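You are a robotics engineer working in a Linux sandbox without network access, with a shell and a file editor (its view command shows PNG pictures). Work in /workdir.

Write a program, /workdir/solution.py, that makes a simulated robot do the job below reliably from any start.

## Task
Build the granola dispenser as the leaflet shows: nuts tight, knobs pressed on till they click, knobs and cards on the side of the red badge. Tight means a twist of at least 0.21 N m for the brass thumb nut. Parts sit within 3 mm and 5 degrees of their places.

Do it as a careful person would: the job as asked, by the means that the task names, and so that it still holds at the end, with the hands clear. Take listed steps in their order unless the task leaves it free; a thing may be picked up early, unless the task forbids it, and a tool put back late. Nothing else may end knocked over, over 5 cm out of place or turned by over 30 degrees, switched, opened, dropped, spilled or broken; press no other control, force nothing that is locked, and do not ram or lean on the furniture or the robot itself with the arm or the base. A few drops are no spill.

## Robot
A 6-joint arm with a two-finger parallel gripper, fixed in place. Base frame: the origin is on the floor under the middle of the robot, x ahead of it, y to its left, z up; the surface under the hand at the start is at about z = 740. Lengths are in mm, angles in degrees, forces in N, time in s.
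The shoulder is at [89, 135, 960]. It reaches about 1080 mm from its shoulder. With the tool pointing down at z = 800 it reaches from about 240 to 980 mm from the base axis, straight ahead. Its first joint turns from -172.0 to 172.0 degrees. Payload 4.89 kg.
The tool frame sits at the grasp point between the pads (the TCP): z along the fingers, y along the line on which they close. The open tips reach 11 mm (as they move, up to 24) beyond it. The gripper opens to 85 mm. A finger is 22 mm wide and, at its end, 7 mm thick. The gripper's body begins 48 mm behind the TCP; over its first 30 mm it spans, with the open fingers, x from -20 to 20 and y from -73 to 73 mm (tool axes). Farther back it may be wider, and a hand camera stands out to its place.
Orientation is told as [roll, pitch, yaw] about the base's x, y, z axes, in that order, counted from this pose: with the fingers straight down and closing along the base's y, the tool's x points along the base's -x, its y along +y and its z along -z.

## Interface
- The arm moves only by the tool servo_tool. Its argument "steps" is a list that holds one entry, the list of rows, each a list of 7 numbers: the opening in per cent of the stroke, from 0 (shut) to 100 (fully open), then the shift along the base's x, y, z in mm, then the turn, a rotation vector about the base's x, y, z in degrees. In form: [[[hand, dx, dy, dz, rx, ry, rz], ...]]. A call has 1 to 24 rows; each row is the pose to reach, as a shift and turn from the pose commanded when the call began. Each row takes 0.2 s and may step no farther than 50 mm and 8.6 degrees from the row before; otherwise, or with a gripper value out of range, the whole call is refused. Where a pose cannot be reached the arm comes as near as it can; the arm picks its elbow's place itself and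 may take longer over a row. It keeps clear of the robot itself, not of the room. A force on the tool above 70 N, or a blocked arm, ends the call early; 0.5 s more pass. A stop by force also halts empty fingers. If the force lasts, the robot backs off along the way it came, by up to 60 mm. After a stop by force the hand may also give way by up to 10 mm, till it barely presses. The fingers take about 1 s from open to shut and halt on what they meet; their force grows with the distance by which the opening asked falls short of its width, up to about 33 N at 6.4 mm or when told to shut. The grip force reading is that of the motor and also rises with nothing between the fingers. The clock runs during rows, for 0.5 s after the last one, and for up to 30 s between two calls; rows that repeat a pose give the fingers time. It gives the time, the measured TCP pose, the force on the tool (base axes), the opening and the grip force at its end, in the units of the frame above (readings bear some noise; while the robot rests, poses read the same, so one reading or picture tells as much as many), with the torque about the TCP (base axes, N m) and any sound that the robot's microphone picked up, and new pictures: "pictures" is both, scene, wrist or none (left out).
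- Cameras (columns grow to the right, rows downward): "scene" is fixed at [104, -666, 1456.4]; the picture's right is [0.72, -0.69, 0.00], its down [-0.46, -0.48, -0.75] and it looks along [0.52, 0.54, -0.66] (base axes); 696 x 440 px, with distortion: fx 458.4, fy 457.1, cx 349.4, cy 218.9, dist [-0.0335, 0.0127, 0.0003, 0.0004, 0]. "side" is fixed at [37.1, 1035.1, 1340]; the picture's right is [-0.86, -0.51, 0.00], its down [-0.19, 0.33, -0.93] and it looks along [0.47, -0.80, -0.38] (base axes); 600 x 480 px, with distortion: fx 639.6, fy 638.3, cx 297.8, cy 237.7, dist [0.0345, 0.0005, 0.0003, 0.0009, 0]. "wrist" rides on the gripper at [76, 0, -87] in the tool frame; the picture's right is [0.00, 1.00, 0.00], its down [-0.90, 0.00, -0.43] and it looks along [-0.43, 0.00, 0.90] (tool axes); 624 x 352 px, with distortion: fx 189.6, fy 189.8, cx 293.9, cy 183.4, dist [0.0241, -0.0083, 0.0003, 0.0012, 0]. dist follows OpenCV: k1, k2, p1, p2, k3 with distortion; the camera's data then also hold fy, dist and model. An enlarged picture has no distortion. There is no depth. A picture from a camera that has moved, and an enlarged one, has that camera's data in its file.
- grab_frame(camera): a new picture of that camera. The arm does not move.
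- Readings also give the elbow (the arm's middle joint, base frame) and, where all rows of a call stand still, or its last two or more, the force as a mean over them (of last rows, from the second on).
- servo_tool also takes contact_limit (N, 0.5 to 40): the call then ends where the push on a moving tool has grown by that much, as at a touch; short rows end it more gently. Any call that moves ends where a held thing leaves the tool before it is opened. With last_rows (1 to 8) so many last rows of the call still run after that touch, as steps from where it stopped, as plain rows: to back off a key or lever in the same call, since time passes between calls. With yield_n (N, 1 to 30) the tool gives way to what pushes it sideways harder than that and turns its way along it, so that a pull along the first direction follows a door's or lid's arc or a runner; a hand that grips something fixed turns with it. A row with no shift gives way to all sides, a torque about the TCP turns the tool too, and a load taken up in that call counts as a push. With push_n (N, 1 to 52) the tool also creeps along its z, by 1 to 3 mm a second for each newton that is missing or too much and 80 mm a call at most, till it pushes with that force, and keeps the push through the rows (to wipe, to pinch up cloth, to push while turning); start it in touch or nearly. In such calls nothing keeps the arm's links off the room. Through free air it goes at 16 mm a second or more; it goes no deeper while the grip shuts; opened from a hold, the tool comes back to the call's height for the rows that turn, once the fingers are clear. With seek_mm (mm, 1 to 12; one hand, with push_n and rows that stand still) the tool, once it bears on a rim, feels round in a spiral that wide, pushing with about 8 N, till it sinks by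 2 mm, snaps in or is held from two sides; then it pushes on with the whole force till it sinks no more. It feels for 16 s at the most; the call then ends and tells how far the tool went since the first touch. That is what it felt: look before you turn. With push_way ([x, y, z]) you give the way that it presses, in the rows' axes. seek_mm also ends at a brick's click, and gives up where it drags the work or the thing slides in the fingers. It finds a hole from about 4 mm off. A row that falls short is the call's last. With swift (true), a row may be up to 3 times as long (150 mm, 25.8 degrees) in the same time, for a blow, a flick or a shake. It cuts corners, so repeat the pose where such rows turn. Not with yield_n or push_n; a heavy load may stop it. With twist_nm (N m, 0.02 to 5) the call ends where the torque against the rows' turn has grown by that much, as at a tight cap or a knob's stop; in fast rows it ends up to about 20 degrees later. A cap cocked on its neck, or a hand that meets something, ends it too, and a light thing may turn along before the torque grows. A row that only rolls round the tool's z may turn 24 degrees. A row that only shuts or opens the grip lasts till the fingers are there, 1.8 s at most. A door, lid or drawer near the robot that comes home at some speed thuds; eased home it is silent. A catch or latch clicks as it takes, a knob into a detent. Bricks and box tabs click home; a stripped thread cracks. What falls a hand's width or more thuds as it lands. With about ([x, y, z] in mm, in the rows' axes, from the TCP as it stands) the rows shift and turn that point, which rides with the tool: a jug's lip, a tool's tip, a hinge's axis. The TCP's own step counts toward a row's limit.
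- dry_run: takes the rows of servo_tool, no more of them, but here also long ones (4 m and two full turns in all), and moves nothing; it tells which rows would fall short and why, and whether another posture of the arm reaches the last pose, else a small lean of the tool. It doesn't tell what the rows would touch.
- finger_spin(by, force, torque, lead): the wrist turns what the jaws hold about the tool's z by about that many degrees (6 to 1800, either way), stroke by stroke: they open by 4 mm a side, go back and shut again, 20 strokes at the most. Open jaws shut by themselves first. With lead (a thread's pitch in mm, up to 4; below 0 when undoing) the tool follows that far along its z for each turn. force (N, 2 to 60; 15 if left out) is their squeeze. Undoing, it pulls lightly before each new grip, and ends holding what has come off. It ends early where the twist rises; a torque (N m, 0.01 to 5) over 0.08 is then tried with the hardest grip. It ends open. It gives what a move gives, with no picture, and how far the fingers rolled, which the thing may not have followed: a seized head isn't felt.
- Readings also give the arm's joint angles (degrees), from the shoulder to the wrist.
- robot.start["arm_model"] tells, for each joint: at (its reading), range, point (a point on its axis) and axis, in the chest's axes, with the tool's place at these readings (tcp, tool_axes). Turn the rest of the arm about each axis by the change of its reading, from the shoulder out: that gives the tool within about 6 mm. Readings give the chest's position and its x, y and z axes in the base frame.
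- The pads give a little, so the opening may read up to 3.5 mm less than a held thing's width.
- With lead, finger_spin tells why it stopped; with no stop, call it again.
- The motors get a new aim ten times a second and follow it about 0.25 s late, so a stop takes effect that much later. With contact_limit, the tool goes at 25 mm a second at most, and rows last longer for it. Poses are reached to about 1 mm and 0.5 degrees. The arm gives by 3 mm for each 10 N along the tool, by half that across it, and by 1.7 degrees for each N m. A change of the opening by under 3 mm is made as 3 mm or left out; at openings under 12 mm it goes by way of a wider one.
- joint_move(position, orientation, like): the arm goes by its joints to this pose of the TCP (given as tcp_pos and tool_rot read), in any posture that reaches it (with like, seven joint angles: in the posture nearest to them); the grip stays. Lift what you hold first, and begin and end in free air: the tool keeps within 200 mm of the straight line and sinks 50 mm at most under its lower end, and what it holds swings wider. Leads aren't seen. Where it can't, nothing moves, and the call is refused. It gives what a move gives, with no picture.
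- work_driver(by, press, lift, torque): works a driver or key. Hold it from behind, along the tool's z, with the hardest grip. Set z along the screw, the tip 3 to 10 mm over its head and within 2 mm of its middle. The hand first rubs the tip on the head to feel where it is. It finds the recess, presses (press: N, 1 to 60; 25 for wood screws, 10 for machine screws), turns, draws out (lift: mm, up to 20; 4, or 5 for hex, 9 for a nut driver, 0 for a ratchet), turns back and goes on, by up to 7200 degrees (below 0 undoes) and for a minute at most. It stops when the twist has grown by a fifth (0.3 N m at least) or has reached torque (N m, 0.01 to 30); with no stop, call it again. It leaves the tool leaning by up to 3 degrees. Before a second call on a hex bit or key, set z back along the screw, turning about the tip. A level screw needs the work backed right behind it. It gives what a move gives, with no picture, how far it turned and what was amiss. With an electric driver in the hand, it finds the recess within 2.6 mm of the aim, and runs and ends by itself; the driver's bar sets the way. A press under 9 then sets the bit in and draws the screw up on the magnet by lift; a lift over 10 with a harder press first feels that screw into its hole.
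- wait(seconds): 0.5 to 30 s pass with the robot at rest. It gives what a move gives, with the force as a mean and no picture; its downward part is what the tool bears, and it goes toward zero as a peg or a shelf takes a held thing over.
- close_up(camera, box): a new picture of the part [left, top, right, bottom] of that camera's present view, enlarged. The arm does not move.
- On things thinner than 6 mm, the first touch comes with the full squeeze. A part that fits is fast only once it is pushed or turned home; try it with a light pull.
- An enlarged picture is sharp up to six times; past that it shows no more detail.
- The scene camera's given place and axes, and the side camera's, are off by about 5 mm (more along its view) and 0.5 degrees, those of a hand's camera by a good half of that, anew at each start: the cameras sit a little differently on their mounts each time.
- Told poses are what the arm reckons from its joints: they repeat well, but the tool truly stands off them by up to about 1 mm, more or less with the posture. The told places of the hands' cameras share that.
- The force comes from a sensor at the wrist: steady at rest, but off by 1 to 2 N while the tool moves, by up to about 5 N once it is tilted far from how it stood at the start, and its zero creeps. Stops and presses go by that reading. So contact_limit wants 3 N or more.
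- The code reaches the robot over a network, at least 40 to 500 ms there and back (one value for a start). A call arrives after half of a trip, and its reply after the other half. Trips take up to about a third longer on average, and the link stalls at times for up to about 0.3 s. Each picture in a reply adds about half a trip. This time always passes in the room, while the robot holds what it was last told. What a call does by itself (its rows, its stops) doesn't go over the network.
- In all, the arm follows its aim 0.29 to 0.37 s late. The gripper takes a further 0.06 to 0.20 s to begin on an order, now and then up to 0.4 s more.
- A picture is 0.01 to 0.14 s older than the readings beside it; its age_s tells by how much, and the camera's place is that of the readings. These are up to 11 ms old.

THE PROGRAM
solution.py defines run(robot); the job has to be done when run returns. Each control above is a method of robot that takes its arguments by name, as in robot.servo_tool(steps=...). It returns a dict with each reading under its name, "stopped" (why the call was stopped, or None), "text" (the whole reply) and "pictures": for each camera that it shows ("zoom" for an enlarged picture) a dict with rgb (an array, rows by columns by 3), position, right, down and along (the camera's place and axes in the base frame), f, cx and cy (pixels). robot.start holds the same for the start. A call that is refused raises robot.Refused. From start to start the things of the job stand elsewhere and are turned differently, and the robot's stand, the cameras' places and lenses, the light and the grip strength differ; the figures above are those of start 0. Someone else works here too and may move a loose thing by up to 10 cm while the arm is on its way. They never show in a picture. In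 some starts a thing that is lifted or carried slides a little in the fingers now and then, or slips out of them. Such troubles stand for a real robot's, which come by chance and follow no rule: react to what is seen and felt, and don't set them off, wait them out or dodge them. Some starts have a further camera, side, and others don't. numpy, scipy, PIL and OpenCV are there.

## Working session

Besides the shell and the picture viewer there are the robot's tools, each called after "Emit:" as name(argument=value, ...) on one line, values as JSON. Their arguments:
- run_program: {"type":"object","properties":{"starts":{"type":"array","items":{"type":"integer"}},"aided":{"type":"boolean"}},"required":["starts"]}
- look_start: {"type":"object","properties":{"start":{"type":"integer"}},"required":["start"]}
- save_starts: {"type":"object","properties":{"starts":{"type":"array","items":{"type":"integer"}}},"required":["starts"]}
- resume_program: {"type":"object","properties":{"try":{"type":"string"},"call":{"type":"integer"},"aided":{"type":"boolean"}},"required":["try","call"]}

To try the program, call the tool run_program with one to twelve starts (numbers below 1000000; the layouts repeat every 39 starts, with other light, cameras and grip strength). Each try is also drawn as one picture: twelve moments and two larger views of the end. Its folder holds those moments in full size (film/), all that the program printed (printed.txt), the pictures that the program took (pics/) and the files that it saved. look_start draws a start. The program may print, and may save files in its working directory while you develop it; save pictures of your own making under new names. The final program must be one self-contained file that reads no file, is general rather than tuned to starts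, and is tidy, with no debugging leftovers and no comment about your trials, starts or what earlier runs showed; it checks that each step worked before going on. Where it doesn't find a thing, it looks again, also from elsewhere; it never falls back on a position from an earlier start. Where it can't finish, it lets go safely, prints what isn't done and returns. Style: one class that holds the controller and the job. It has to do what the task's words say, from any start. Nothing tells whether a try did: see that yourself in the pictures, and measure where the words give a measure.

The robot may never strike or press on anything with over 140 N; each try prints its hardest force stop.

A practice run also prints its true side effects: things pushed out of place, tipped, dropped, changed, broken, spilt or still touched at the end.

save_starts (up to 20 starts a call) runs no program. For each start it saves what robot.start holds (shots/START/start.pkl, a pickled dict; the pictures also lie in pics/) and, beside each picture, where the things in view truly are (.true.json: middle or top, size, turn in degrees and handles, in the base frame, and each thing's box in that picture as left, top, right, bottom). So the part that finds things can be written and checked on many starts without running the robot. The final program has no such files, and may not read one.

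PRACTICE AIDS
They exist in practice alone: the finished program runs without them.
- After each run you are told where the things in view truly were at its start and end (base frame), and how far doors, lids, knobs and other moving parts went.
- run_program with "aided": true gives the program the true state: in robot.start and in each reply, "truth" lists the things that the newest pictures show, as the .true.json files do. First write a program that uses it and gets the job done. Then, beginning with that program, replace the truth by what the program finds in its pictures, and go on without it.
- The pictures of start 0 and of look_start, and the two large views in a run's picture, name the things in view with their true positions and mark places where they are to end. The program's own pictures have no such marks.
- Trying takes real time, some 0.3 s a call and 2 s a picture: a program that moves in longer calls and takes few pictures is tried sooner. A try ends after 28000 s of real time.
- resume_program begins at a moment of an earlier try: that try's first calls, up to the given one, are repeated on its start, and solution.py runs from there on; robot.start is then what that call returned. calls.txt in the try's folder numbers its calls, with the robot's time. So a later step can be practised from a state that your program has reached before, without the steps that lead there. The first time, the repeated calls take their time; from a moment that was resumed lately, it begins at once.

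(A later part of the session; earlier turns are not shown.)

```bash
cd /workdir; cat dev/job.py
```

```text
    # ------------------------------------------------------------ finding the kit

    @property
    def corner(self):
        return np.array([*PLAN_CORNER, self.table])

    def all(self, name):
        return [thing for thing in self.things if thing.kind == name]

    def sweep(self, aside=0.0):
        """Pictures of all the table that the arm can reach, row by row."""
        rows = [[(x + aside / 2, y + aside) for y in (range(600, -601, -300), range(-450, 451, 300))[row % 2]]
                for row, x in enumerate(range(340, 1000, 160))]
        return self.scan([(np.array([*point, self.table]), 450) for point in sum(rows, [])])

    def survey(self):
        """Finds the table, the kit's parts, the leaflet and whatever else stands about."""
        views = []
        for aside in (0, 110):
            views += self.sweep(aside)
            masks = bare_masks(views)
            bare = seen_bare(views, masks, plan_points(self.corner, PLAN_SIZE))
            self.top = table_top(bare)
            found = detect(views, {name: count for name, (count, _) in KIT.items()}, self.corner, grown(self.top, 15))
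            missing = [name for name, (count, _) in KIT.items() for _ in range(count - sum(t.kind == name for t in found))]
            if not missing:
                break
        if 'stand' in missing or 'bridge' in missing:
            raise Trouble('not found: ' + ', '.join(missing))
        stand = next(thing for thing in found if thing.kind == 'stand')
        found += find_leaflet(bare | ~self.top | covered(found, self.corner, PLAN_SIZE, 4), self.corner, stand.T[:3, 3])
        found += strangers(views, masks, self.top & ~bare & ~covered(found, self.corner, PLAN_SIZE, 18), self.corner)
        found += [thing_of(name, stand.T, doubtful=True) for name in missing]
        self.things = found + [thing_of('card', stand.T, slot=slot, side=side, colour=colour)
                               for slot, side, colour in zip(SLOTS, (-1, 1), (ORANGE, TEAL))]
        self.sort_cards()
        log('found', [(t.kind, *t.T[:2, 3].round(), round(yaw_of(t.T))) for t in found], missing)  # dev
        return views

    def calibrate(self):
        """Learns how the camera truly sits on the hand, and the table's height, by seeing the bridge from all sides."""
        bridge, = self.all('bridge')
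        sights = [(0, 0, 380), (0, 30, 270), (0, -25, 270), (90, 0, 270), (170, 0, 270), (0, 0, 250), (-90, 0, 270)]
        views = self.scan([(bridge.T[:3, 3], height, yaw, tilt) for yaw, tilt, height in sights], points_of(bridge))
        if len(views) < 5:
            return False
        T, correction = calibration(bridge.shape, bridge.T, views)
        log('calibration', fmt(T), fmt(correction), np.array([fit(bridge.shape, T, [view], 1.0)[1] for view in views]))  # dev
        if min(fit(bridge.shape, T, [view], 1.0)[1] for view in views) < SURE:
            return False
        for thing in self.things:
            thing.T = pose(z=T[2, 3] - self.table) @ thing.T
        self.correction, self.table, bridge.T = correction, T[2, 3], pose(*T[:3, 3], yaw_of(T))
        return True

    def prepare(self):
        """Finds everything, calibrates the camera and corrects the places that were found before that."""
        for _ in range(3):
            views = self.survey()
            if self.calibrate():
                break
        else:
            raise Trouble('the camera could not be calibrated')
        for view in views:
            view.T = view.told @ self.correction
        for thing in self.others():
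            if thing.kind in KIT and thing.kind != 'bridge':
                T, score = fit(thing.shape, thing.T, showing(views, thing.T[:3, 3]), 8, FLAT if KINDS[thing.kind].period else (0, 1))
                thing.T = T if score > 0.3 else thing.T
        self.sort_cards()
        self.built['stand', 0], = self.all('stand')

    def locate_stand(self, yaw):
        """Measures the stand by its two studs, each from close above."""
        stand = self.built['stand', 0]
        studs = [thing_of('stud', stand.T @ pose(side * STUD_X)) for side in (-1, 1)]
        seen = all(self.measure(stud, self.scan([(apply(stud.T, Z * STUD_TOP), 140, yaw)], points_of(stud)), 4) for stud in studs)
        left, right = (stud.T[:3, 3] for stud in studs)
        log('   studs apart', np.linalg.norm(right - left))  # dev
        if not seen or abs(np.linalg.norm(right - left) - 2 * STUD_X) > 2:
            stand.doubtful = True
            raise Trouble('the stand is not where it was')
        stand.T = pose(*(left + right) / 2, np.degrees(np.arctan2(*(right - left)[1::-1])))
        self.built['stud', -1], self.built['stud', 1] = studs

    def sort_cards(self):
        """Keeps the cards that are still in the holder with it."""
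        holder, = self.all('holder')
        cards = [card for card in self.all('card') if card.slot is not None]
        holder.shape = holder_shape([card.slot for card in cards])
        for card in cards:
            card.T = holder.T @ card.slot

    # ------------------------------------------------------------ finding what has been moved or has fallen

    def sightings(self, thing, views, centre, radius, levels, hunches=()):
        """Where the views may show the thing within radius of centre, its lowest point so high above the table."""
        low, high = (np.clip((centre[:2] + side * radius - PLAN_CORNER) / CELL, 0, PLAN_SIZE).astype(int) for side in (-1, 1))
        corner, known = self.corner + (*CELL * low, levels[0]), [t for t in self.others(thing) if t.shape]
        table = (grown(self.top, 15) & ~covered(self.all('easel'), self.corner, PLAN_SIZE, 0))[low[0]:high[0], low[1]:high[1]]
        if not table.size or not views:
            return []
        allowed = np.array([table & (level < 8 or covered(known, corner, table.shape, 30, self.table + level - 12))
                            for level in levels])
        allowed = allowed[:max(1, allowed.any((1, 2)).sum())]
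        twins, distinct = [other for other in known if other.kind == thing.kind], []
        for option in lying(thing, [discount(view, known) for view in views], corner, allowed, self.table, hunches):
            if all(np.linalg.norm(middle_of(thing.shape, option.T) - middle_of(thing.shape, other.T)) > 22 for other in twins + distinct):
                distinct.append(option)
        for o in distinct[:3]: log('   sighting', thing.kind, radius, levels, middle_of(thing.shape, o.T), 'tilt %.0f share %.2f colour %.2f merit %.1f' % (tilt_of(o.T), o.share, o.colour, o.merit))  # dev
        return distinct

    def guesses(self, thing, views, likely):
        """Where a lost thing may be: in one of these likely poses, near by, on something else, or anywhere."""
        last = thing.T
        yield from (T for T in likely if apart(T, last) < 70)
        for radius, levels in ((280, range(0, 16, LAYER)), (130, range(16, 290, LAYER)), (2000, range(0, 4, LAYER))):
            options = self.sightings(thing, views if radius < 2000 else self.sweep(), last[:3, 3], radius, levels)
            yield from (option.T for option in options[:3] if option.merit > 0.5)

    def confirm(self, thing, guess, least=0.64):
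        """Looks closely at a guess from several sides; tells whether the thing is there and notes how it lies."""
        middle, size = middle_of(thing.shape, guess), np.linalg.norm(np.ptp(corners_of(thing.shape), axis=0)) / 2
        level = max(0, int(corners_of(thing.shape, guess)[:, 2].min() - self.table) - 8)
        views = self.scan([(middle, 170 + size, yaw, tilt) for yaw, tilt in ((90, 22), (0, 0), (0, 28), (-90, 22))],
                          middle + (size + 25) * np.vstack([np.eye(3), -np.eye(3)]))
        options = self.sightings(thing, views, middle, 30, range(level, level + 28, LAYER), [guess])
        if options: log('   confirm', thing.kind, len(views), fmt(options[0].T), keep=(thing.shape, views[len(views) // 2], options[0].T))  # dev
        best = options and options[0]
        if not best or best.share + best.colour / 4 < least - 0.14 * (thing.kind == 'hopper') or best.colour < 0.25 or best.merit < 3:
            return False
        thing.T, thing.doubtful = right_way_up(thing.kind, best.T, views, self.table), False
        self.things = [t for t in self.things if t.kind != 'stranger' or apart(t.T, thing.T) > 30]
        if thing.kind == 'card' and in_place(thing, self.all('holder')[0].T @ SLOTS[thing.side > 0]):
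            thing.slot = SLOTS[thing.side > 0]
        self.sort_cards()
        return True

    def follow_neighbours(self, thing, views):
        """Finds the loose parts near a lost thing that the views don't show in their places any more."""
        moved = []
        for other in self.others():
            seeing = showing(views, other.T[:3, 3])
            if other.kind in KIT and other.kind != 'stand' and not other.built and len(seeing) > 1 and apart(other.T, thing.T) < 220:
                score = fit_lying(other.shape, other.T, [self.screen(view, other) for view in seeing])[1]
                if score < 0.33: log('   neighbour', other.kind, round(score, 2))  # dev
                moved += [other] * bool(score < 0.33)
        for other in moved:
            other.doubtful = True
        for other in moved:
            if not any(self.confirm(other, guess) for guess in self.guesses(other, views, [other.T])):
                other.doubtful = False

    def look_for(self, thing):
        """Finds a thing that isn't where it was thought to be, looking again from elsewhere if need be."""
        log('look for', thing.kind, fmt(thing.T))  # dev
        last = np.array([*thing.T[:2, 3], self.table])
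        for height, yaw, least in ((380, 0, 0.64), (270, 90, 0.58), (320, -90, 0.54)):
            views = self.scan([(last + (x, y * way, 0), height, yaw) for x, way in ((-140, 1), (0, -1), (140, 1)) for y in (-90, 90)])
            self.follow_neighbours(thing, views)
            if any(self.confirm(thing, guess, least) for guess in self.guesses(thing, views, thing.likely)):
                return
        raise Impasse(f'the {thing.kind} is not to be found')

    # ------------------------------------------------------------ choosing holds

    def comfort(self, hands, width, boxes):
        """A cost for standing at these poses that grows as things come near; infinite if one can't be taken."""
        rooms = []
        for hand in hands:
            rooms.append(self.room(hand, width, boxes))
            if rooms[-1] is None or min(rooms[-1]) < 0:
                return np.inf
        joints = np.array([posture(self.arm, hand).joints for hand in hands])
        return np.maximum(0, (3, 10, 25) - np.min(rooms, axis=0)) @ (2, 1, 1) + max(0, 28 - joints[:, 2].min()) / 3 + abs(joints[0, 5]) / 50

    def choose(self, part, holds, goals, way_in):
        """The best of these holds with the best of its goals, which the part comes to from way_in; None if none will do."""
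        boxes, best, least = self.obstacles(part), None, np.inf
        for hold in sorted(holds, key=lambda hold: hold.cost):
            pick, cost = part.T @ hold.grasp, hold.cost
            if cost < least - 1 and part is not self.held:
                cost += self.comfort([shift(hold.come * d) @ pick for d in (0, 30, 60, hold.hover)], hold.way.opening, boxes)
                cost += 30 * sum(np.linalg.norm((pick - T)[:3, 3]) < 10 and abs(pick[:3, 1] @ T[:3, 1]) > 0.9 for T in self.blocked)
            for goal, more in goals(hold) if cost < least - 1 else ():
                put = goal @ hold.grasp
                total = cost + more + tilt_of(put) / 10
                if total < least - 1:
                    total += self.comfort([shift(v) @ put for v in (0 * Z, way_in, (*way_in[:2], 70))], hold.way.opening - 2, boxes)
                    if total < least:
                        best, least = Record(**vars(hold), goal=goal, total=total), total
        return best

    def plan_building(self, part, home):
        """A plan to take the part straight to its place; of fallen parts only cards and knobs can have one."""
        if part.kind == 'card' and part.slot is None or part.kind == 'knob' and tilt_of(part.T) > UPRIGHT:
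            holds = lying_holds(part)
        else:
            leans = {'nut': (0,), 'knob': (45, 40, 50, 35, 55, 30, 60, -45)}.get(part.kind, LEANS)
            holds = standing_holds(part, leans) if tilt_of(part.T) < UPRIGHT else []
        return self.choose(part, holds, lambda hold: seats(part, home, hold.grasp), home[:3, 2] * (KINDS[part.kind].depth + 30))

    def plan_parking(self, part, holds):
        """A plan to set the part down on a roomy spot of the table, as nearly upright as may be."""
        cells, places = plan_points(self.corner, PLAN_SIZE), []
        free = self.top & ~covered(self.others(part), self.corner, PLAN_SIZE, 0)
        merit = (np.minimum(CELL * cv2.distanceTransform(np.uint8(free), cv2.DIST_L2, 3), 60 + abs(part_balls(part.kind)[:, :2]).max() * 2)
                 - np.maximum(0, abs(np.linalg.norm((cells - self.arm.root)[..., :2], axis=2) - 560) - 130) / 3
                 - np.linalg.norm(cells - part.T[:3, 3], axis=2) / 30)
        for _ in range(3):
            places.append(cells.reshape(-1, 3)[merit.argmax()])
            merit[np.linalg.norm(cells - places[-1], axis=2) < 60] = -np.inf
        boxes = self.obstacles(part)

        def goals(hold):
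            return ((T, cost) for T, cost in parkings(part, places, hold) if gaps(moved_balls(T, part_balls(part.kind)), boxes).min() > 8)
        return self.choose(part, holds, goals, Z * 30)

    # ------------------------------------------------------------ picking up

    def sighted(self, thing, reach):
        """Corrects the thing's place from a new picture; tells whether it is there and faces as was thought."""
        view = self.look_at(thing)
        if not self.measure(thing, [view], reach):
            return False
        self.sort_cards()
        if thing.kind == 'hopper' and tilt_of(thing.T) < UPRIGHT:
            before, thing.T = thing.T, facing('hopper', thing.T, [view])[0]
            return abs(wrap(yaw_of(thing.T) - yaw_of(before))) < 45
        return True

    def take(self, part, plan):
        """Takes the part up as planned."""
        log('TAKE', part.kind, fmt(part.T), 'lean %.0f -> %.0f' % (tilt_of(part.T @ plan.grasp), tilt_of(plan.goal @ plan.grasp)), 'to tilt %.0f' % tilt_of(plan.goal), plan.goal[:2, 3], 'cost %.1f' % plan.total, 'PARK' * part.parked, 'width', plan.way.width, 't', self.reply['t'])  # dev
        self.plan, mark = plan, part if part.slot is None else self.all('holder')[0]

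        def off(distance):
            return shift(plan.come * distance) @ part.T @ plan.grasp

        self.travel(off(plan.hover), plan.way.opening)
        if self.sighted(mark, 7):
            self.line(off(plan.hover))
            if not self.feel(off(plan.near), 5) and self.sighted(mark, 2.5):
                self.line(off(plan.near))
< truncated lines 245-261 >
..., self.force)  # dev
        if not -3.6 < self.width - way.width + 6 * squeezed < 1.6 or self.width < EMPTY:
            return False
        if squeezed:
            part.shape = placed(part.shape, way.T @ np.diag([1, self.width / way.width, 1, 1]) @ inverse(way.T))
        view = self.look_at(part)
        self.measure(part, [view], 2.5, (1,) if part.slot is not None else None)
        part.likely, part.slot = [self.plan.goal] * (part.kind != 'knob') + [part.T] * card, None
        part.grasp, part.width, self.held = inverse(part.T) @ view.hand, self.width, part
        log('   grasp off plan', fmt(inverse(self.plan.grasp) @ part.grasp))  # dev
        part.look, part.clarity = self.seen_in_hand(view, inverse(part.grasp))
        self.sort_cards()
        return True

    def seen_in_hand(self, view, guess, reach=1.5, free=(0, 1, 2, 4, 5)):
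        """The held part's pose in the hand's frame as this view shows it, and how well it shows it."""
        pads = pose(z=8 - tip_reach(self.width)) @ turn(Y * np.degrees(np.arctan2(guess[0, 2], guess[2, 2])))
        form = placed(self.held.shape, inverse(pads) @ guess)
        view.blockers = apply(view.hand, view.fingers)
        moved, score = fit(form, view.hand @ pads, [view], reach, free, 1.5 * reach)
        seen = inverse(view.hand) @ moved @ inverse(pads) @ guess
        log('   in hand', fmt(inverse(view.hand @ pads) @ moved), round(score, 2), keep=(self.held.shape, view, view.hand @ seen))  # dev
        return seen, score

    def keep_hold(self, view):
        """Makes sure that the held part is still in the fingers, and follows it if it has slid there."""
        part = self.held
        if part.doubtful and self.width > EMPTY:
            return
        there = abs(self.width - part.width) < 1.5
        if there and not (part.kind == 'card' and part.width < 20):
            seen, score = self.seen_in_hand(view, part.look)
            for free in ((0, 2, 4), (0, 2, 5)):
                if score < max(SURE, part.clarity - 0.08):
                    wide = self.seen_in_hand(view, self.seen_in_hand(view, part.look, 9, free)[0])
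                    seen, score = wide if wide[1] > score + 0.05 else (seen, score)
            if score >= SURE - 0.1:
                part.grasp, part.look = part.grasp @ part.look @ inverse(seen), seen
            there = score >= SURE + 0.1 or part.kind != 'seal'
        part.T = view.hand @ inverse(part.grasp)
        if not there:
            part.doubtful, part.parked, part.shape = True, False, KINDS[part.kind].shape
            self.set_opening(0)
            self.held = part if self.width > EMPTY else None
            raise Trouble(f'the {part.kind} slipped {"in" if self.held else "out of"} the fingers')

    # ------------------------------------------------------------ putting down

    def line_up(self, support, place):
        """Brings the held part to 4 mm before its way in; returns its pose when home."""
        part, out = self.held, (support.T @ place)[:3, 2]
        depth, measured = KINDS[part.kind].depth, support.kind in ('stand', 'housing', 'hopper', 'wheel')
        over = shift(out * (depth + 30)) @ support.T @ place @ part.grasp
        aside = shift(unit(over[:3, 0] * (1, 1, 0)) * 45) @ over
        room = self.room(aside, self.width, self.obstacles(), moved_balls(inverse(part.grasp), part_balls(part.kind)))
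        self.travel(aside if not measured and room and min(room) > 8 else over)
        view = self.look_at(part, support)
        self.keep_hold(view)
        if not measured:
            self.measure(support, [view])
        back = shift(support.T[:3, 1] * 4 * (part.kind == 'lid'))
        self.line(back @ shift(out * (depth + 30)) @ support.T @ place @ part.grasp, 15)
        self.feel(back @ shift(out * (depth + 4)) @ support.T @ place @ part.grasp)
        self.keep_hold(self.look_at(part))
        return support.T @ place

    def offset_from(self, home):
        """Where the held part is, in the frame of its pose when home."""
        return (inverse(home) @ self.hand @ inverse(self.held.grasp))[:3, 3]

    def lower(self, home, spread):
        """Feels the held part's way in, following slopes and trying round where it meets a rim; tells whether it is in."""
        part, out = self.held, home[:3, 2]
        depth = KINDS[part.kind].depth
        past = {'card': -0.5, 'knob': 7}.get(part.kind, 2.5)
        enough = {'card': 12, 'knob': 7}.get(part.kind, np.clip(0.3 * depth, 1.3, 3.5))
        clear = depth + 3
        for probe in SLIT_PROBES if part.kind == 'card' else spread * PROBES:
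            self.line(home @ shift(probe + Z * clear) @ part.grasp, 3)
            free = self.force
            for _ in range(4):
                self.feel(home @ shift(probe - Z * past) @ part.grasp)
                log('   short', self.offset_from(home), (self.force - free) @ home[:3, :3])  # dev
                if self.offset_from(home)[2] < enough:
                    return True
                push = (self.force - free) @ home[:3, :3] * (1, 1, 0)
                if np.linalg.norm(push) < 1.2:
                    break
                probe = probe + 0.5 * unit(push)
                self.servo([shift(home[:3, :3] @ unit(push) * 0.5) @ self.aim])
            clear = min(clear, self.offset_from(home)[2] + 3 + 3 * (part.kind == 'knob'))
            self.feel(shift(out * 3) @ self.aim, 10)
        return False

    def bring_home(self, support, place):
        for spread in (1.2, 2.4, 1.6):
            home = self.line_up(support, place)
            if self.lower(home, spread):
                return home
            self.feel(home @ pose(z=KINDS[self.held.kind].depth + 10) @ self.held.grasp, 10)
        raise Trouble(f'the {self.held.kind} does not go in')

    def let_go(self, out=Z):
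        part, self.held = self.held, None
        part.T, part.shape = self.hand @ inverse(part.grasp), KINDS[part.kind].shape
        self.set_opening(self.plan.way.opening)
        self.feel(shift(out * 25) @ self.aim, 6)
        self.line(shift(Z * 45) @ self.aim)

    def put_down(self, goal):
        """Sets the held part down on the table in this pose; from a tilted one it topples and has to be found again."""
        part = self.held
        self.travel(shift(Z * 45) @ goal @ part.grasp)
        self.keep_hold(self.look_at(part))
        self.line(shift(Z * 40) @ goal @ part.grasp)
        self.feel(shift(Z * -6) @ goal @ part.grasp, 3)
        part.doubtful, part.likely = part.doubtful or tilt_of(goal) > UPRIGHT or part.kind == 'card', ()
        self.let_go()
        if not part.doubtful:
            part.T = pose(*part.T[:2, 3], self.table, yaw_of(part.T))

    def seat(self, support, place):
        """Lowers the held part into its place and lets go."""
        self.bring_home(support, place)
        self.let_go()

    def screw_on(self, support, place):
        """Sets the held nut on its stud and turns it tight."""
        nut, home, turned = self.held, self.bring_home(support, place), 0
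        self.held = None
        for by, torque in TIGHTENING:
            turned += self.spin(by=by, torque=torque, lead=PITCH)
            tight = 'torque' in (self.reply['stopped'] or '')
            if tight:
                break
            self.feel(home @ pose(z=-min(NUT_TRAVEL, PITCH * turned / 360)) @ self.plan.grasp, 10)
        if tight and turned > 1500:
            self.line(shift(Z * 70) @ self.aim)
            return
        if tight:
            self.spin(by=-(turned + 300), lead=-PITCH)
            self.set_opening(self.plan.way.opening)
        nut.T, nut.doubtful = home, True
        self.line(shift(Z * 70) @ self.aim)
        raise Trouble('the nut did not run down its thread')

    def spin(self, **how):
        """Turns what is between the fingers; returns how far they rolled."""
        reply = self.note(self.robot.finger_spin(force=20, **how))
        log('   spin', self.hand[:3, 3], reply['fingers rolled'], reply['stopped'], reply['moment'])  # dev
        self.aim, self.opening = self.hand.copy(), max(self.width, 36)
        return reply['fingers rolled']

    def press_on(self, support, place):
        """Presses the held knob on its spindle till it clicks."""
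        home = self.bring_home(support, place)
        for limit in (4, 6, 8, 10, None):
            if 'snap' in self.reply['text']:
                break
            if limit is None:
                self.feel(home @ pose(z=KNOB_DEPTH + 10) @ self.held.grasp, 15)
                raise Trouble('the knob did not click')
            self.feel(home @ pose(z=-7) @ self.held.grasp, limit)
            log('   short', self.offset_from(home), self.force)  # dev
        self.feel(home @ self.held.grasp, 5)
        log('   back', self.offset_from(home), self.force)  # dev
        self.let_go(self.hand[:3, 2])

    def locate(self, support, plan):
        """Measures a support that is hard to see past a held part, while the hand is still empty."""
        yaw = yaw_of(plan.goal @ plan.grasp)
        if support.kind == 'stand':
            self.locate_stand(yaw)
        elif support.kind in ('housing', 'hopper'):
            top = apply(support.T, Z * support.boxes[0][3])
            self.measure(support, self.scan([(top, 150, yaw + more) for more in (-60, 60, 0)], points_of(support)), 2.5)
        elif support.kind == 'wheel':
            self.travel(plan.goal @ pose(z=KNOB_DEPTH + 4) @ plan.grasp, plan.way.opening)
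            self.measure(support, [self.look_at(support)], 2.5, (0, 2))
            self.line(shift(Z * 40) @ self.aim @ pose(z=25))

    def fit_in(self, part, plan, support, place):
        """Takes the part as planned, builds it in at that place on its support and makes sure that it is there."""
        spot, fasten = inverse(support.T) @ plan.goal, {'nut': self.screw_on, 'knob': self.press_on}.get(part.kind)
        self.locate(support, plan)
        self.take(part, plan)
        (fasten or self.seat)(support, spot)
        settle_in(part, support.T @ place @ pose(z=-NUT_TRAVEL * (part.kind == 'nut')))
        if not fasten and not self.measure(part, [self.look_at(part)]):
            part.shape, part.built, part.doubtful = KINDS[part.kind].shape, False, True
            raise Trouble(f'the {part.kind} is not seen in its place')

    # ------------------------------------------------------------ the job

    def tidy_up(self):
        """Puts down what is still in the hand after some trouble, and finds what is missing."""
        if self.held:
            self.keep_hold(self.look_at(self.held))
            plan = self.plan_parking(self.held, [Record(way=self.plan.way, grasp=self.held.grasp, cost=0)])
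            if plan is None:
                raise Trouble(f'no room to put the {self.held.kind} down')
            self.put_down(plan.goal)
        for thing in self.things:
            if thing.doubtful:
                self.look_for(thing)

    def plan_without(self, part, home, things):
        """A plan to build the part in or else to stand it up in the open, as it would be with these things gone."""
        kept, self.things = self.things, [t for t in self.things if not any(t is gone for gone in things)]
        ready = part.parked and abs(tilt_of(part.T) - 90 * (part.kind == 'knob')) < UPRIGHT
        plan = self.plan_building(part, home) or (None if ready else self.plan_parking(part, lying_holds(part)))
        self.things = kept
        return plan

    def make_way(self, part, home):
        """Stands the part up where there is room to take it, or else moves a loose part that is in the way."""
        loose = [t for t in self.others(part) if t.kind in KIT and KINDS[t.kind].pinches and not t.built]
        loose.sort(key=lambda thing: min(apart(thing.T, part.T), apart(thing.T, home)))
        thing, plan = part, self.plan_without(part, home, [])
        if plan is None:
            needed = loose[:5] if self.plan_without(part, home, loose[:5]) else []
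            for spare in needed[::-1]:
                fewer = [t for t in needed if t is not spare]
                needed = fewer if self.plan_without(part, home, fewer) else needed
            thing, plan = next(((t, plan) for t in needed for plan in [self.plan_parking(t, lying_holds(t))] if plan), (part, None))
        if plan is None:
            raise Impasse(f'the {part.kind} is out of reach')
        thing.parked = True
        self.take(thing, plan)
        self.put_down(plan.goal)

    def step(self, name, side, on, place):
        """Does one step of the leaflet, or what is needed before it can be done."""
        support, stand = self.built.get((on, side)) or self.built[on, 0], self.built['stand', 0]
        home = support.T @ place
        parts = sorted((part for part in self.all(name) if not part.built and part.side != -side or not side),
                       key=lambda part: -side * (inverse(stand.T) @ part.T)[0, 3])
        parts = [part for part in parts if part.likely or tilt_of(part.T) > UPRIGHT] or parts
        part = parts[0]
        if name in ('nut', 'knob') or not in_place(part, home):
            part, plan = next(((part, plan) for part in parts for plan in [self.plan_building(part, home)] if plan), (part, None))
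            if plan is None:
                return self.make_way(part, home)
            self.fit_in(part, plan, support, place)
        else:
            settle_in(part, home)
        self.built[name, side] = part

    def build(self):
        """Goes through the leaflet, trying each step again after trouble."""
        for name, side, on, place in STEPS:
            if (name, side) not in self.built: checkpoint(self, name, side)  # dev
            for _ in range(ATTEMPTS):
                if (name, side) not in self.built:
                    try:
                        self.tidy_up()
                        self.step(name, side, on, place)
                    except Trouble as trouble:
                        log('TROUBLE', trouble); checkpoint(self, 'tr', CALLS[0], 0)  # dev
                        print(f'While fitting the {name}: {trouble}.')
            if (name, side) not in self.built:
                raise Impasse(f'the {name} could not be fitted')

    def withdraw(self):
        """Lets go of anything still held, after setting it on what is below, and takes the hand away."""
        if self.held:
            while not self.feel(shift(Z * -40) @ self.aim) and self.aim[2, 3] > self.table:
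                continue
            self.let_go()
        self.travel(self.rest)

    def run(self):
        for stage in (lambda: (self.prepare(), self.build()), self.withdraw):
            try:
                stage()
            except (Trouble, Impasse, self.robot.Refused) as trouble:
                print(f'Stopped: {trouble}.')
        undone = [f'{SIDES[side]}{name}' for name, side, _, _ in STEPS if (name, side) not in self.built]
        print('Not done: ' + ', '.join(undone) + '.' if undone else 'The dispenser is built.')
```

```bash
cd /workdir; sed -n 240,264p dev/job.py; cat dev/ctl.py
```

```text
        self.travel(off(plan.hover), plan.way.opening)
        if self.sighted(mark, 7):
            self.line(off(plan.hover))
            if not self.feel(off(plan.near), 5) and self.sighted(mark, 2.5):
                self.line(off(plan.near))
                if not self.feel(off(0), 5) and self.grip(part, plan.way):
                    self.feel(shift(Z * (KINDS[part.kind].depth * (part.kind == 'card') + 12)) @ self.aim, 15)
                    self.line(shift(Z * 30) @ self.aim, 12)
                    return
            self.blocked.append(off(0))
            self.set_opening(plan.way.opening)
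            self.line(shift(plan.come * (plan.hover - (self.aim - off(0))[:3, 3] @ plan.come)) @ self.aim)
        mark.doubtful, mark.parked, mark.likely = True, False, ()
        raise Trouble(f'the {part.kind} could not be picked up')

    def grip(self, part, way):
        """Shuts the fingers on the part and notes how it sits in them; tells whether they have it."""
        card, squeezed = part.kind == 'card', part.kind == 'seal' and way.width > 20
        if card and way.width > 20 and self.feel(shift(Z * -4) @ self.aim, 3):
            self.line(shift(Z * 0.9) @ self.aim)
        self.set_opening(way.width - 7 if squeezed else 0)
        log('   grip', self.width, self.reply['finger_force'], self.force)  # dev
        if not -3.6 < self.width - way.width + 6 * squeezed < 1.6 or self.width < EMPTY:
            return False
        if squeezed:
from find import *


TABLE = 740.0                   # the table's height until it has been measured
SKY = 110.0                     # all that is loose is lower than this
SURE = 0.52                     # the share of its edges that a thing has to show
FAINT = 0.38                    # the same for a fallen thing or a clear hopper
EMPTY = 1.0                     # shut fingers with nothing between them read less than this
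UPRIGHT = 10.0                  # a part that is tilted by more than this has fallen over
PROBES = np.array([0 * X] + [pose(yaw=yaw)[:3, 0] for yaw in range(0, 360, 60)])
SIDESTEPS = [pose(yaw=yaw)[:3, 0] * size for size in (15, 35, 70) for yaw in range(0, 360, 45)]
SLIT_PROBES = [Y * y for y in (0, 0.8, -0.8, 1.6, -1.6, 2.4, -2.4)]
# Turns and the twists to stop at: all are above the 0.21 N m needed, the later ones within reach of a weak grip.
TIGHTENING = (240, 0.3), (1000, 0.3), (1000, 0.3), (300, 0.28), (300, 0.26), (500, 0.25), (1000, 0.24), (1000, 0.24)
ATTEMPTS = 9
SIDES = {-1: 'left ', 0: '', 1: 'right '}
LEANS = (0, 15, -15, 25, -25, 35, -35, 45, -45, 55, -55)


class Trouble(Exception):
    """A step did not work out."""


class Impasse(Exception):
    """The job can't go on."""


class DispenserBuilder:
    """Drives the arm and builds the granola dispenser."""

    def __init__(self, robot):
        self.robot = robot
        self.arm = arm_of(robot.start['arm_model'], np.array(robot.start['chest position']))
        self.note(robot.start)
        self.aim = self.hand.copy()
        self.opening = self.width
        self.lens = view_of(robot.start['pictures']['wrist'])
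        self.mount = inverse(self.hand) @ self.lens.told
        self.correction = np.eye(4)
        self.table = TABLE
        self.things = [thing_of('stranger', pose(860, 0, TABLE), boxes=[(600, 1200, 0, 290, 0, 0)])]
        self.held = self.top = self.plan = None
        self.built, self.blocked = {}, []
        self.rest = self.hand.copy()

    # ------------------------------------------------------------ moving

    def note(self, reply):
        self.hand = shift(reply['tcp_pos'])
        self.hand[:3, :3] = Rotation.from_euler('xyz', reply['tool_rot'], degrees=True).as_matrix()
        self.width, self.force = reply['width'], np.array(reply['ft_force'])
        self.reply = reply
        return reply

    def servo(self, poses, **options):
        """Sends the hand through these poses; returns why it stopped early, or None."""
        while poses:
            rows = []
            for T in poses[:24]:
                rotvec = rotvec_of(T @ inverse(self.aim))
                if np.linalg.norm(rotvec) > 165:
                    break
                rows.append([self.opening / 0.85, *(T[:3, 3] - self.aim[:3, 3]), *rotvec])
            rows = np.round(rows, 3)
            rows[:, 0] = np.clip(rows[:, 0], 0, 100)
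            reply = self.note(self.robot.servo_tool(steps=[rows.tolist()], pictures='none', **options))
            if reply['stopped']:
                log('   stop', 'touch' if 'as was asked' in reply['stopped'] else reply['stopped'], self.force, *heard(reply))  # dev
                self.aim = self.hand.copy()
                if self.held and 'left the tool' in reply['stopped']:
                    self.note(self.robot.wait(seconds=0.5))
                    self.keep_hold(self.look_at(self.held))
                return reply['stopped']
            if heard(reply): log('   heard', heard(reply))  # dev
            self.aim, poses = poses[len(rows) - 1], poses[len(rows):]
        return None

    def ends(self, goal):
        a, b = coordinates(self.aim), coordinates(goal)
        b[5] = a[5] + wrap(b[5] - a[5])
        return a, b

    def glide(self, poses):
        """A move through free air; the aim learns from where the hand comes to rest."""
        stopped = self.servo(poses + poses[-1:])
        if stopped:
            raise Trouble('the arm was stopped: ' + stopped)
        a, b = self.ends(self.hand)
        self.aim = pose_at(a + (b - a) * (1 if abs(b - a).max() > 2.5 else 0.25))

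    def line(self, goal, step=30.0):
        self.glide([pose_at(c) for c in eased(*self.ends(goal), step)])

    def feel(self, goal, limit=4.0):
        """Creeps toward goal; tells whether something stopped the hand on the way."""
        for _ in range(3):
            a, b = self.ends(goal)
            count = int(np.clip(max(np.linalg.norm(b[:3] - a[:3]), np.linalg.norm(b[3:] - a[3:])) / 2, 1, 24))
            stopped = self.servo([pose_at(c) for c in np.linspace(a, b, count + 1)[1:]], contact_limit=limit)
            if stopped and "row's line" in stopped:
                way = b[:3] - a[:3]
                self.aim = pose_at(a + (b - a) * ((self.hand[:3, 3] - a[:3]) @ way) / max(way @ way, 1))
            if stopped or np.linalg.norm((self.hand - goal)[:3, 3]) < 5 + 0.3 * limit:
                return bool(stopped)
            log('   fell short', fmt(inverse(goal) @ self.hand), self.reply['text'][-400:])  # dev
            self.aim = self.hand.copy()
        return True

    def set_opening(self, width):
        self.opening = width
        if self.servo([self.aim]):
            self.servo([self.aim] * 5)

    # ------------------------------------------------------------ finding clear ways

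    def others(self, *but):
        """The things whose places are known, but for these."""
        return [t for t in self.things if not t.doubtful and not any(t is other for other in but)]

    def obstacles(self, *but):
        return boxes_of(self.others(self.held, *but))

    def room(self, hand, width, boxes, load=None, floor=0.0):
        """Least gaps of the pads, the hand with its load and the arm to the boxes and the table; None if out of reach."""
        arm = posture(self.arm, hand)
        if arm is None:
            return None
        balls = np.vstack([moved_balls(hand, hand_balls(width))] + ([] if load is None else [moved_balls(hand, load)]) + [arm.balls])
        gap = np.minimum(gaps(balls, boxes), balls[:, 2] - balls[:, 3] - self.table - floor)
        return gap[:24].min(), gap[24:-len(arm.balls)].min(), gap[-len(arm.balls):].min()

    def route(self, start, goal, width, load=None, sidesteps=SIDESTEPS):
        """Corners of a clear way from start to goal: aside if need be, up, across above all that is loose, and down."""
        boxes = self.obstacles()
        a, b = coordinates(start), coordinates(goal)
        ends = [self.room(T, width, boxes, load) for T in (start, goal)]
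        if ends[1] is None:
            return None
        need = [min(end) - 1 if end else -np.inf for end in ends]
        arms = [posture(self.arm, T) for T in (start, goal)]
        expected = wrap(b[5] - a[5]) if arms[0] is None else (arms[1].joints - arms[0].joints) @ (1, 0, 0, 0, 0, -1)
        b[5] = a[5] + expected + wrap(b[5] - a[5] - expected)

        def clear(p, q, least, floor=0.0):
            count = 2 + int(np.linalg.norm(q[:3] - p[:3]) / 15 + (np.linalg.norm(q[3:5] - p[3:5]) + abs(q[5] - p[5])) / 8)
            rooms = (self.room(pose_at(c), width, boxes, load, floor) for c in np.linspace(q, p, count)[:-1])
            return least == -np.inf or all(room is not None and min(room) >= least for room in rooms)

        def raised(c, height):
            top = c.copy()
            top[2] = max(height, c[2])
            for _ in range(25):
                if posture(self.arm, pose_at(top)):
                    break
                top[:2] -= 10 * unit(top[:2] - self.arm.root[:2])
            return top

        for least in (20, 8):
            for height in np.arange(min(a[2], b[2]), self.table + 560, 20):
                over_a, over_b = raised(a, height), raised(b, height)
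                middle = raised((over_a + over_b) / 2, height)
                for way in ([over_a, over_b], [over_a, middle, over_b]):
                    if all(clear(p, q, least, SKY - 10) and clear(p, p, least, SKY - 10) for p, q in zip(way, way[1:])) \
                            and clear(a, over_a, min(need[0], 4)) and clear(over_b, b, min(need[1], 4)):
                        return [a] + way + [b]
        for step in sidesteps:
            aside = a + np.r_[step, 0, 0, 0]
            if clear(a, aside, min(need[0], 4)) and clear(aside, raised(aside, a[2] + 150), 4):
                rest = self.route(pose_at(aside), goal, width, load, ())
                return rest and [a] + rest
        return None

    def travel(self, goal, opening=None):
        """Takes the hand, and what it holds, to goal by a clear way."""
        width = self.width if opening is None else max(opening, self.width)
        load = self.held and moved_balls(inverse(self.held.grasp), part_balls(self.held.kind))
        corners = self.route(self.aim, goal, width, load)
        if corners is None:
            raise Trouble('no clear way for the arm')
        legs = [[pose_at(c) for c in eased(p, q, 30 if self.held else 42)] for p, q in zip(corners, corners[1:]) if abs(q - p).max() > 1e-6]
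        if opening is not None and opening != self.opening:
            if self.aim[2, 3] < self.table + 280 and len(legs) > 1:
                self.glide(legs.pop(0))
            self.opening = opening
        self.glide(sum(legs, []) or [goal])

    # ------------------------------------------------------------ looking

    def look(self, points=None):
        """A picture from the hand's camera, enlarged to these points or to the part that the fingers leave free."""
        size = np.array(self.lens.size)
        if points is None:
            middle, half = np.array([self.lens.c[0], size[1] / 4 + 10]), size / 4
        else:
            self.lens.T = self.hand @ self.mount @ self.correction
            pixels = np.clip(project(self.lens, points), 0, size)
            half = size / 2 * np.clip(((np.ptp(pixels, axis=0) + 16) / size).max(), 1 / 6, 1)
            middle = np.clip((pixels.min(0) + pixels.max(0)) / 2, half, size - half)
        box = [int(v) for v in np.r_[middle - half, middle + half]]
        view = view_of(self.robot.close_up(camera='wrist', box=box)['pictures']['zoom'])
        view.hand, view.fingers = view.T @ inverse(self.mount), hand_faces(self.width)
        view.hand[:3, 3] = self.hand[:3, 3]
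        view.told = view.hand @ self.mount
        view.T = view.told @ self.correction
        view.blockers = apply(view.hand, view.fingers)
        if self.held:
            self.held.T = view.hand @ inverse(self.held.grasp)
        return view

    def look_at(self, *things):
        if self.held:
            self.held.T = self.hand @ inverse(self.held.grasp)
        return self.look(np.vstack([points_of(thing) for thing in things]))

    def screen(self, view, thing):
        """Tells the view what may hide this thing."""
        near = [t for t in self.others(thing) if t.shape and apart(t.T, thing.T) < 170 and (t.kind, thing.kind) != ('stand', 'stud')]
        view.blockers = np.concatenate([apply(view.hand, view.fingers)] + [apply(t.T, t.shape.faces) for t in near])
        return view

    def measure(self, thing, views, reach=3.0, free=None):
        """Corrects the place of a thing from these views; tells whether they show it there."""
        views, fallen = [self.screen(view, thing) for view in views], tilt_of(thing.T) > UPRIGHT and not thing.built
        turns = fallen or KINDS[thing.kind].period and not (thing.kind == 'wheel' and thing.built)
        T, score = (fit_lying if fallen else fit)(thing.shape, thing.T, views, reach, free or (FLAT if turns else (0, 1)))
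        log('   measure', thing.kind, 'moved', fmt(inverse(thing.T) @ T), round(score, 2), keep=views and (thing.shape, views[-1], T))  # dev
        seen = score >= (FAINT if fallen or thing.kind == 'hopper' else SURE)
        if seen:
            thing.T = T
        return seen

    def vantage(self, point, height, yaw=0.0, tilt=0.0):
        """A pose from which the camera sees the point from that height, as nearly from above as the arm allows."""
        inward = np.cross(unit((point - self.arm.root) * (1, 1, 0)), Z)
        boxes = self.obstacles()
        for rise, slant in itertools.product((0, 60, 130), range(0, 50, 4)):
            hand = (shift(point) @ turn(inward * slant) @ pose(yaw=yaw) @ turn(Y * tilt)
                    @ pose(z=(height + rise) / np.cos(np.radians(slant))) @ turn(Y * 5) @ shift(-self.mount[:3, 3]))
            room = self.room(hand, self.width, boxes, floor=SKY - 10)
            if room and min(room) > 20 and posture(self.arm, hand).joints[2] > 25:
                return hand
        return None

    def scan(self, sights, points=None):
        """Pictures from all of these vantages (point, height, yaw, tilt) that the arm can get to."""
        views = []
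        for sight in sights:
            hand = self.vantage(*sight)
            if hand is not None and self.route(self.aim, hand, self.width) is not None:
                self.travel(hand, 0)
                views.append(self.look(points))
        return views
```

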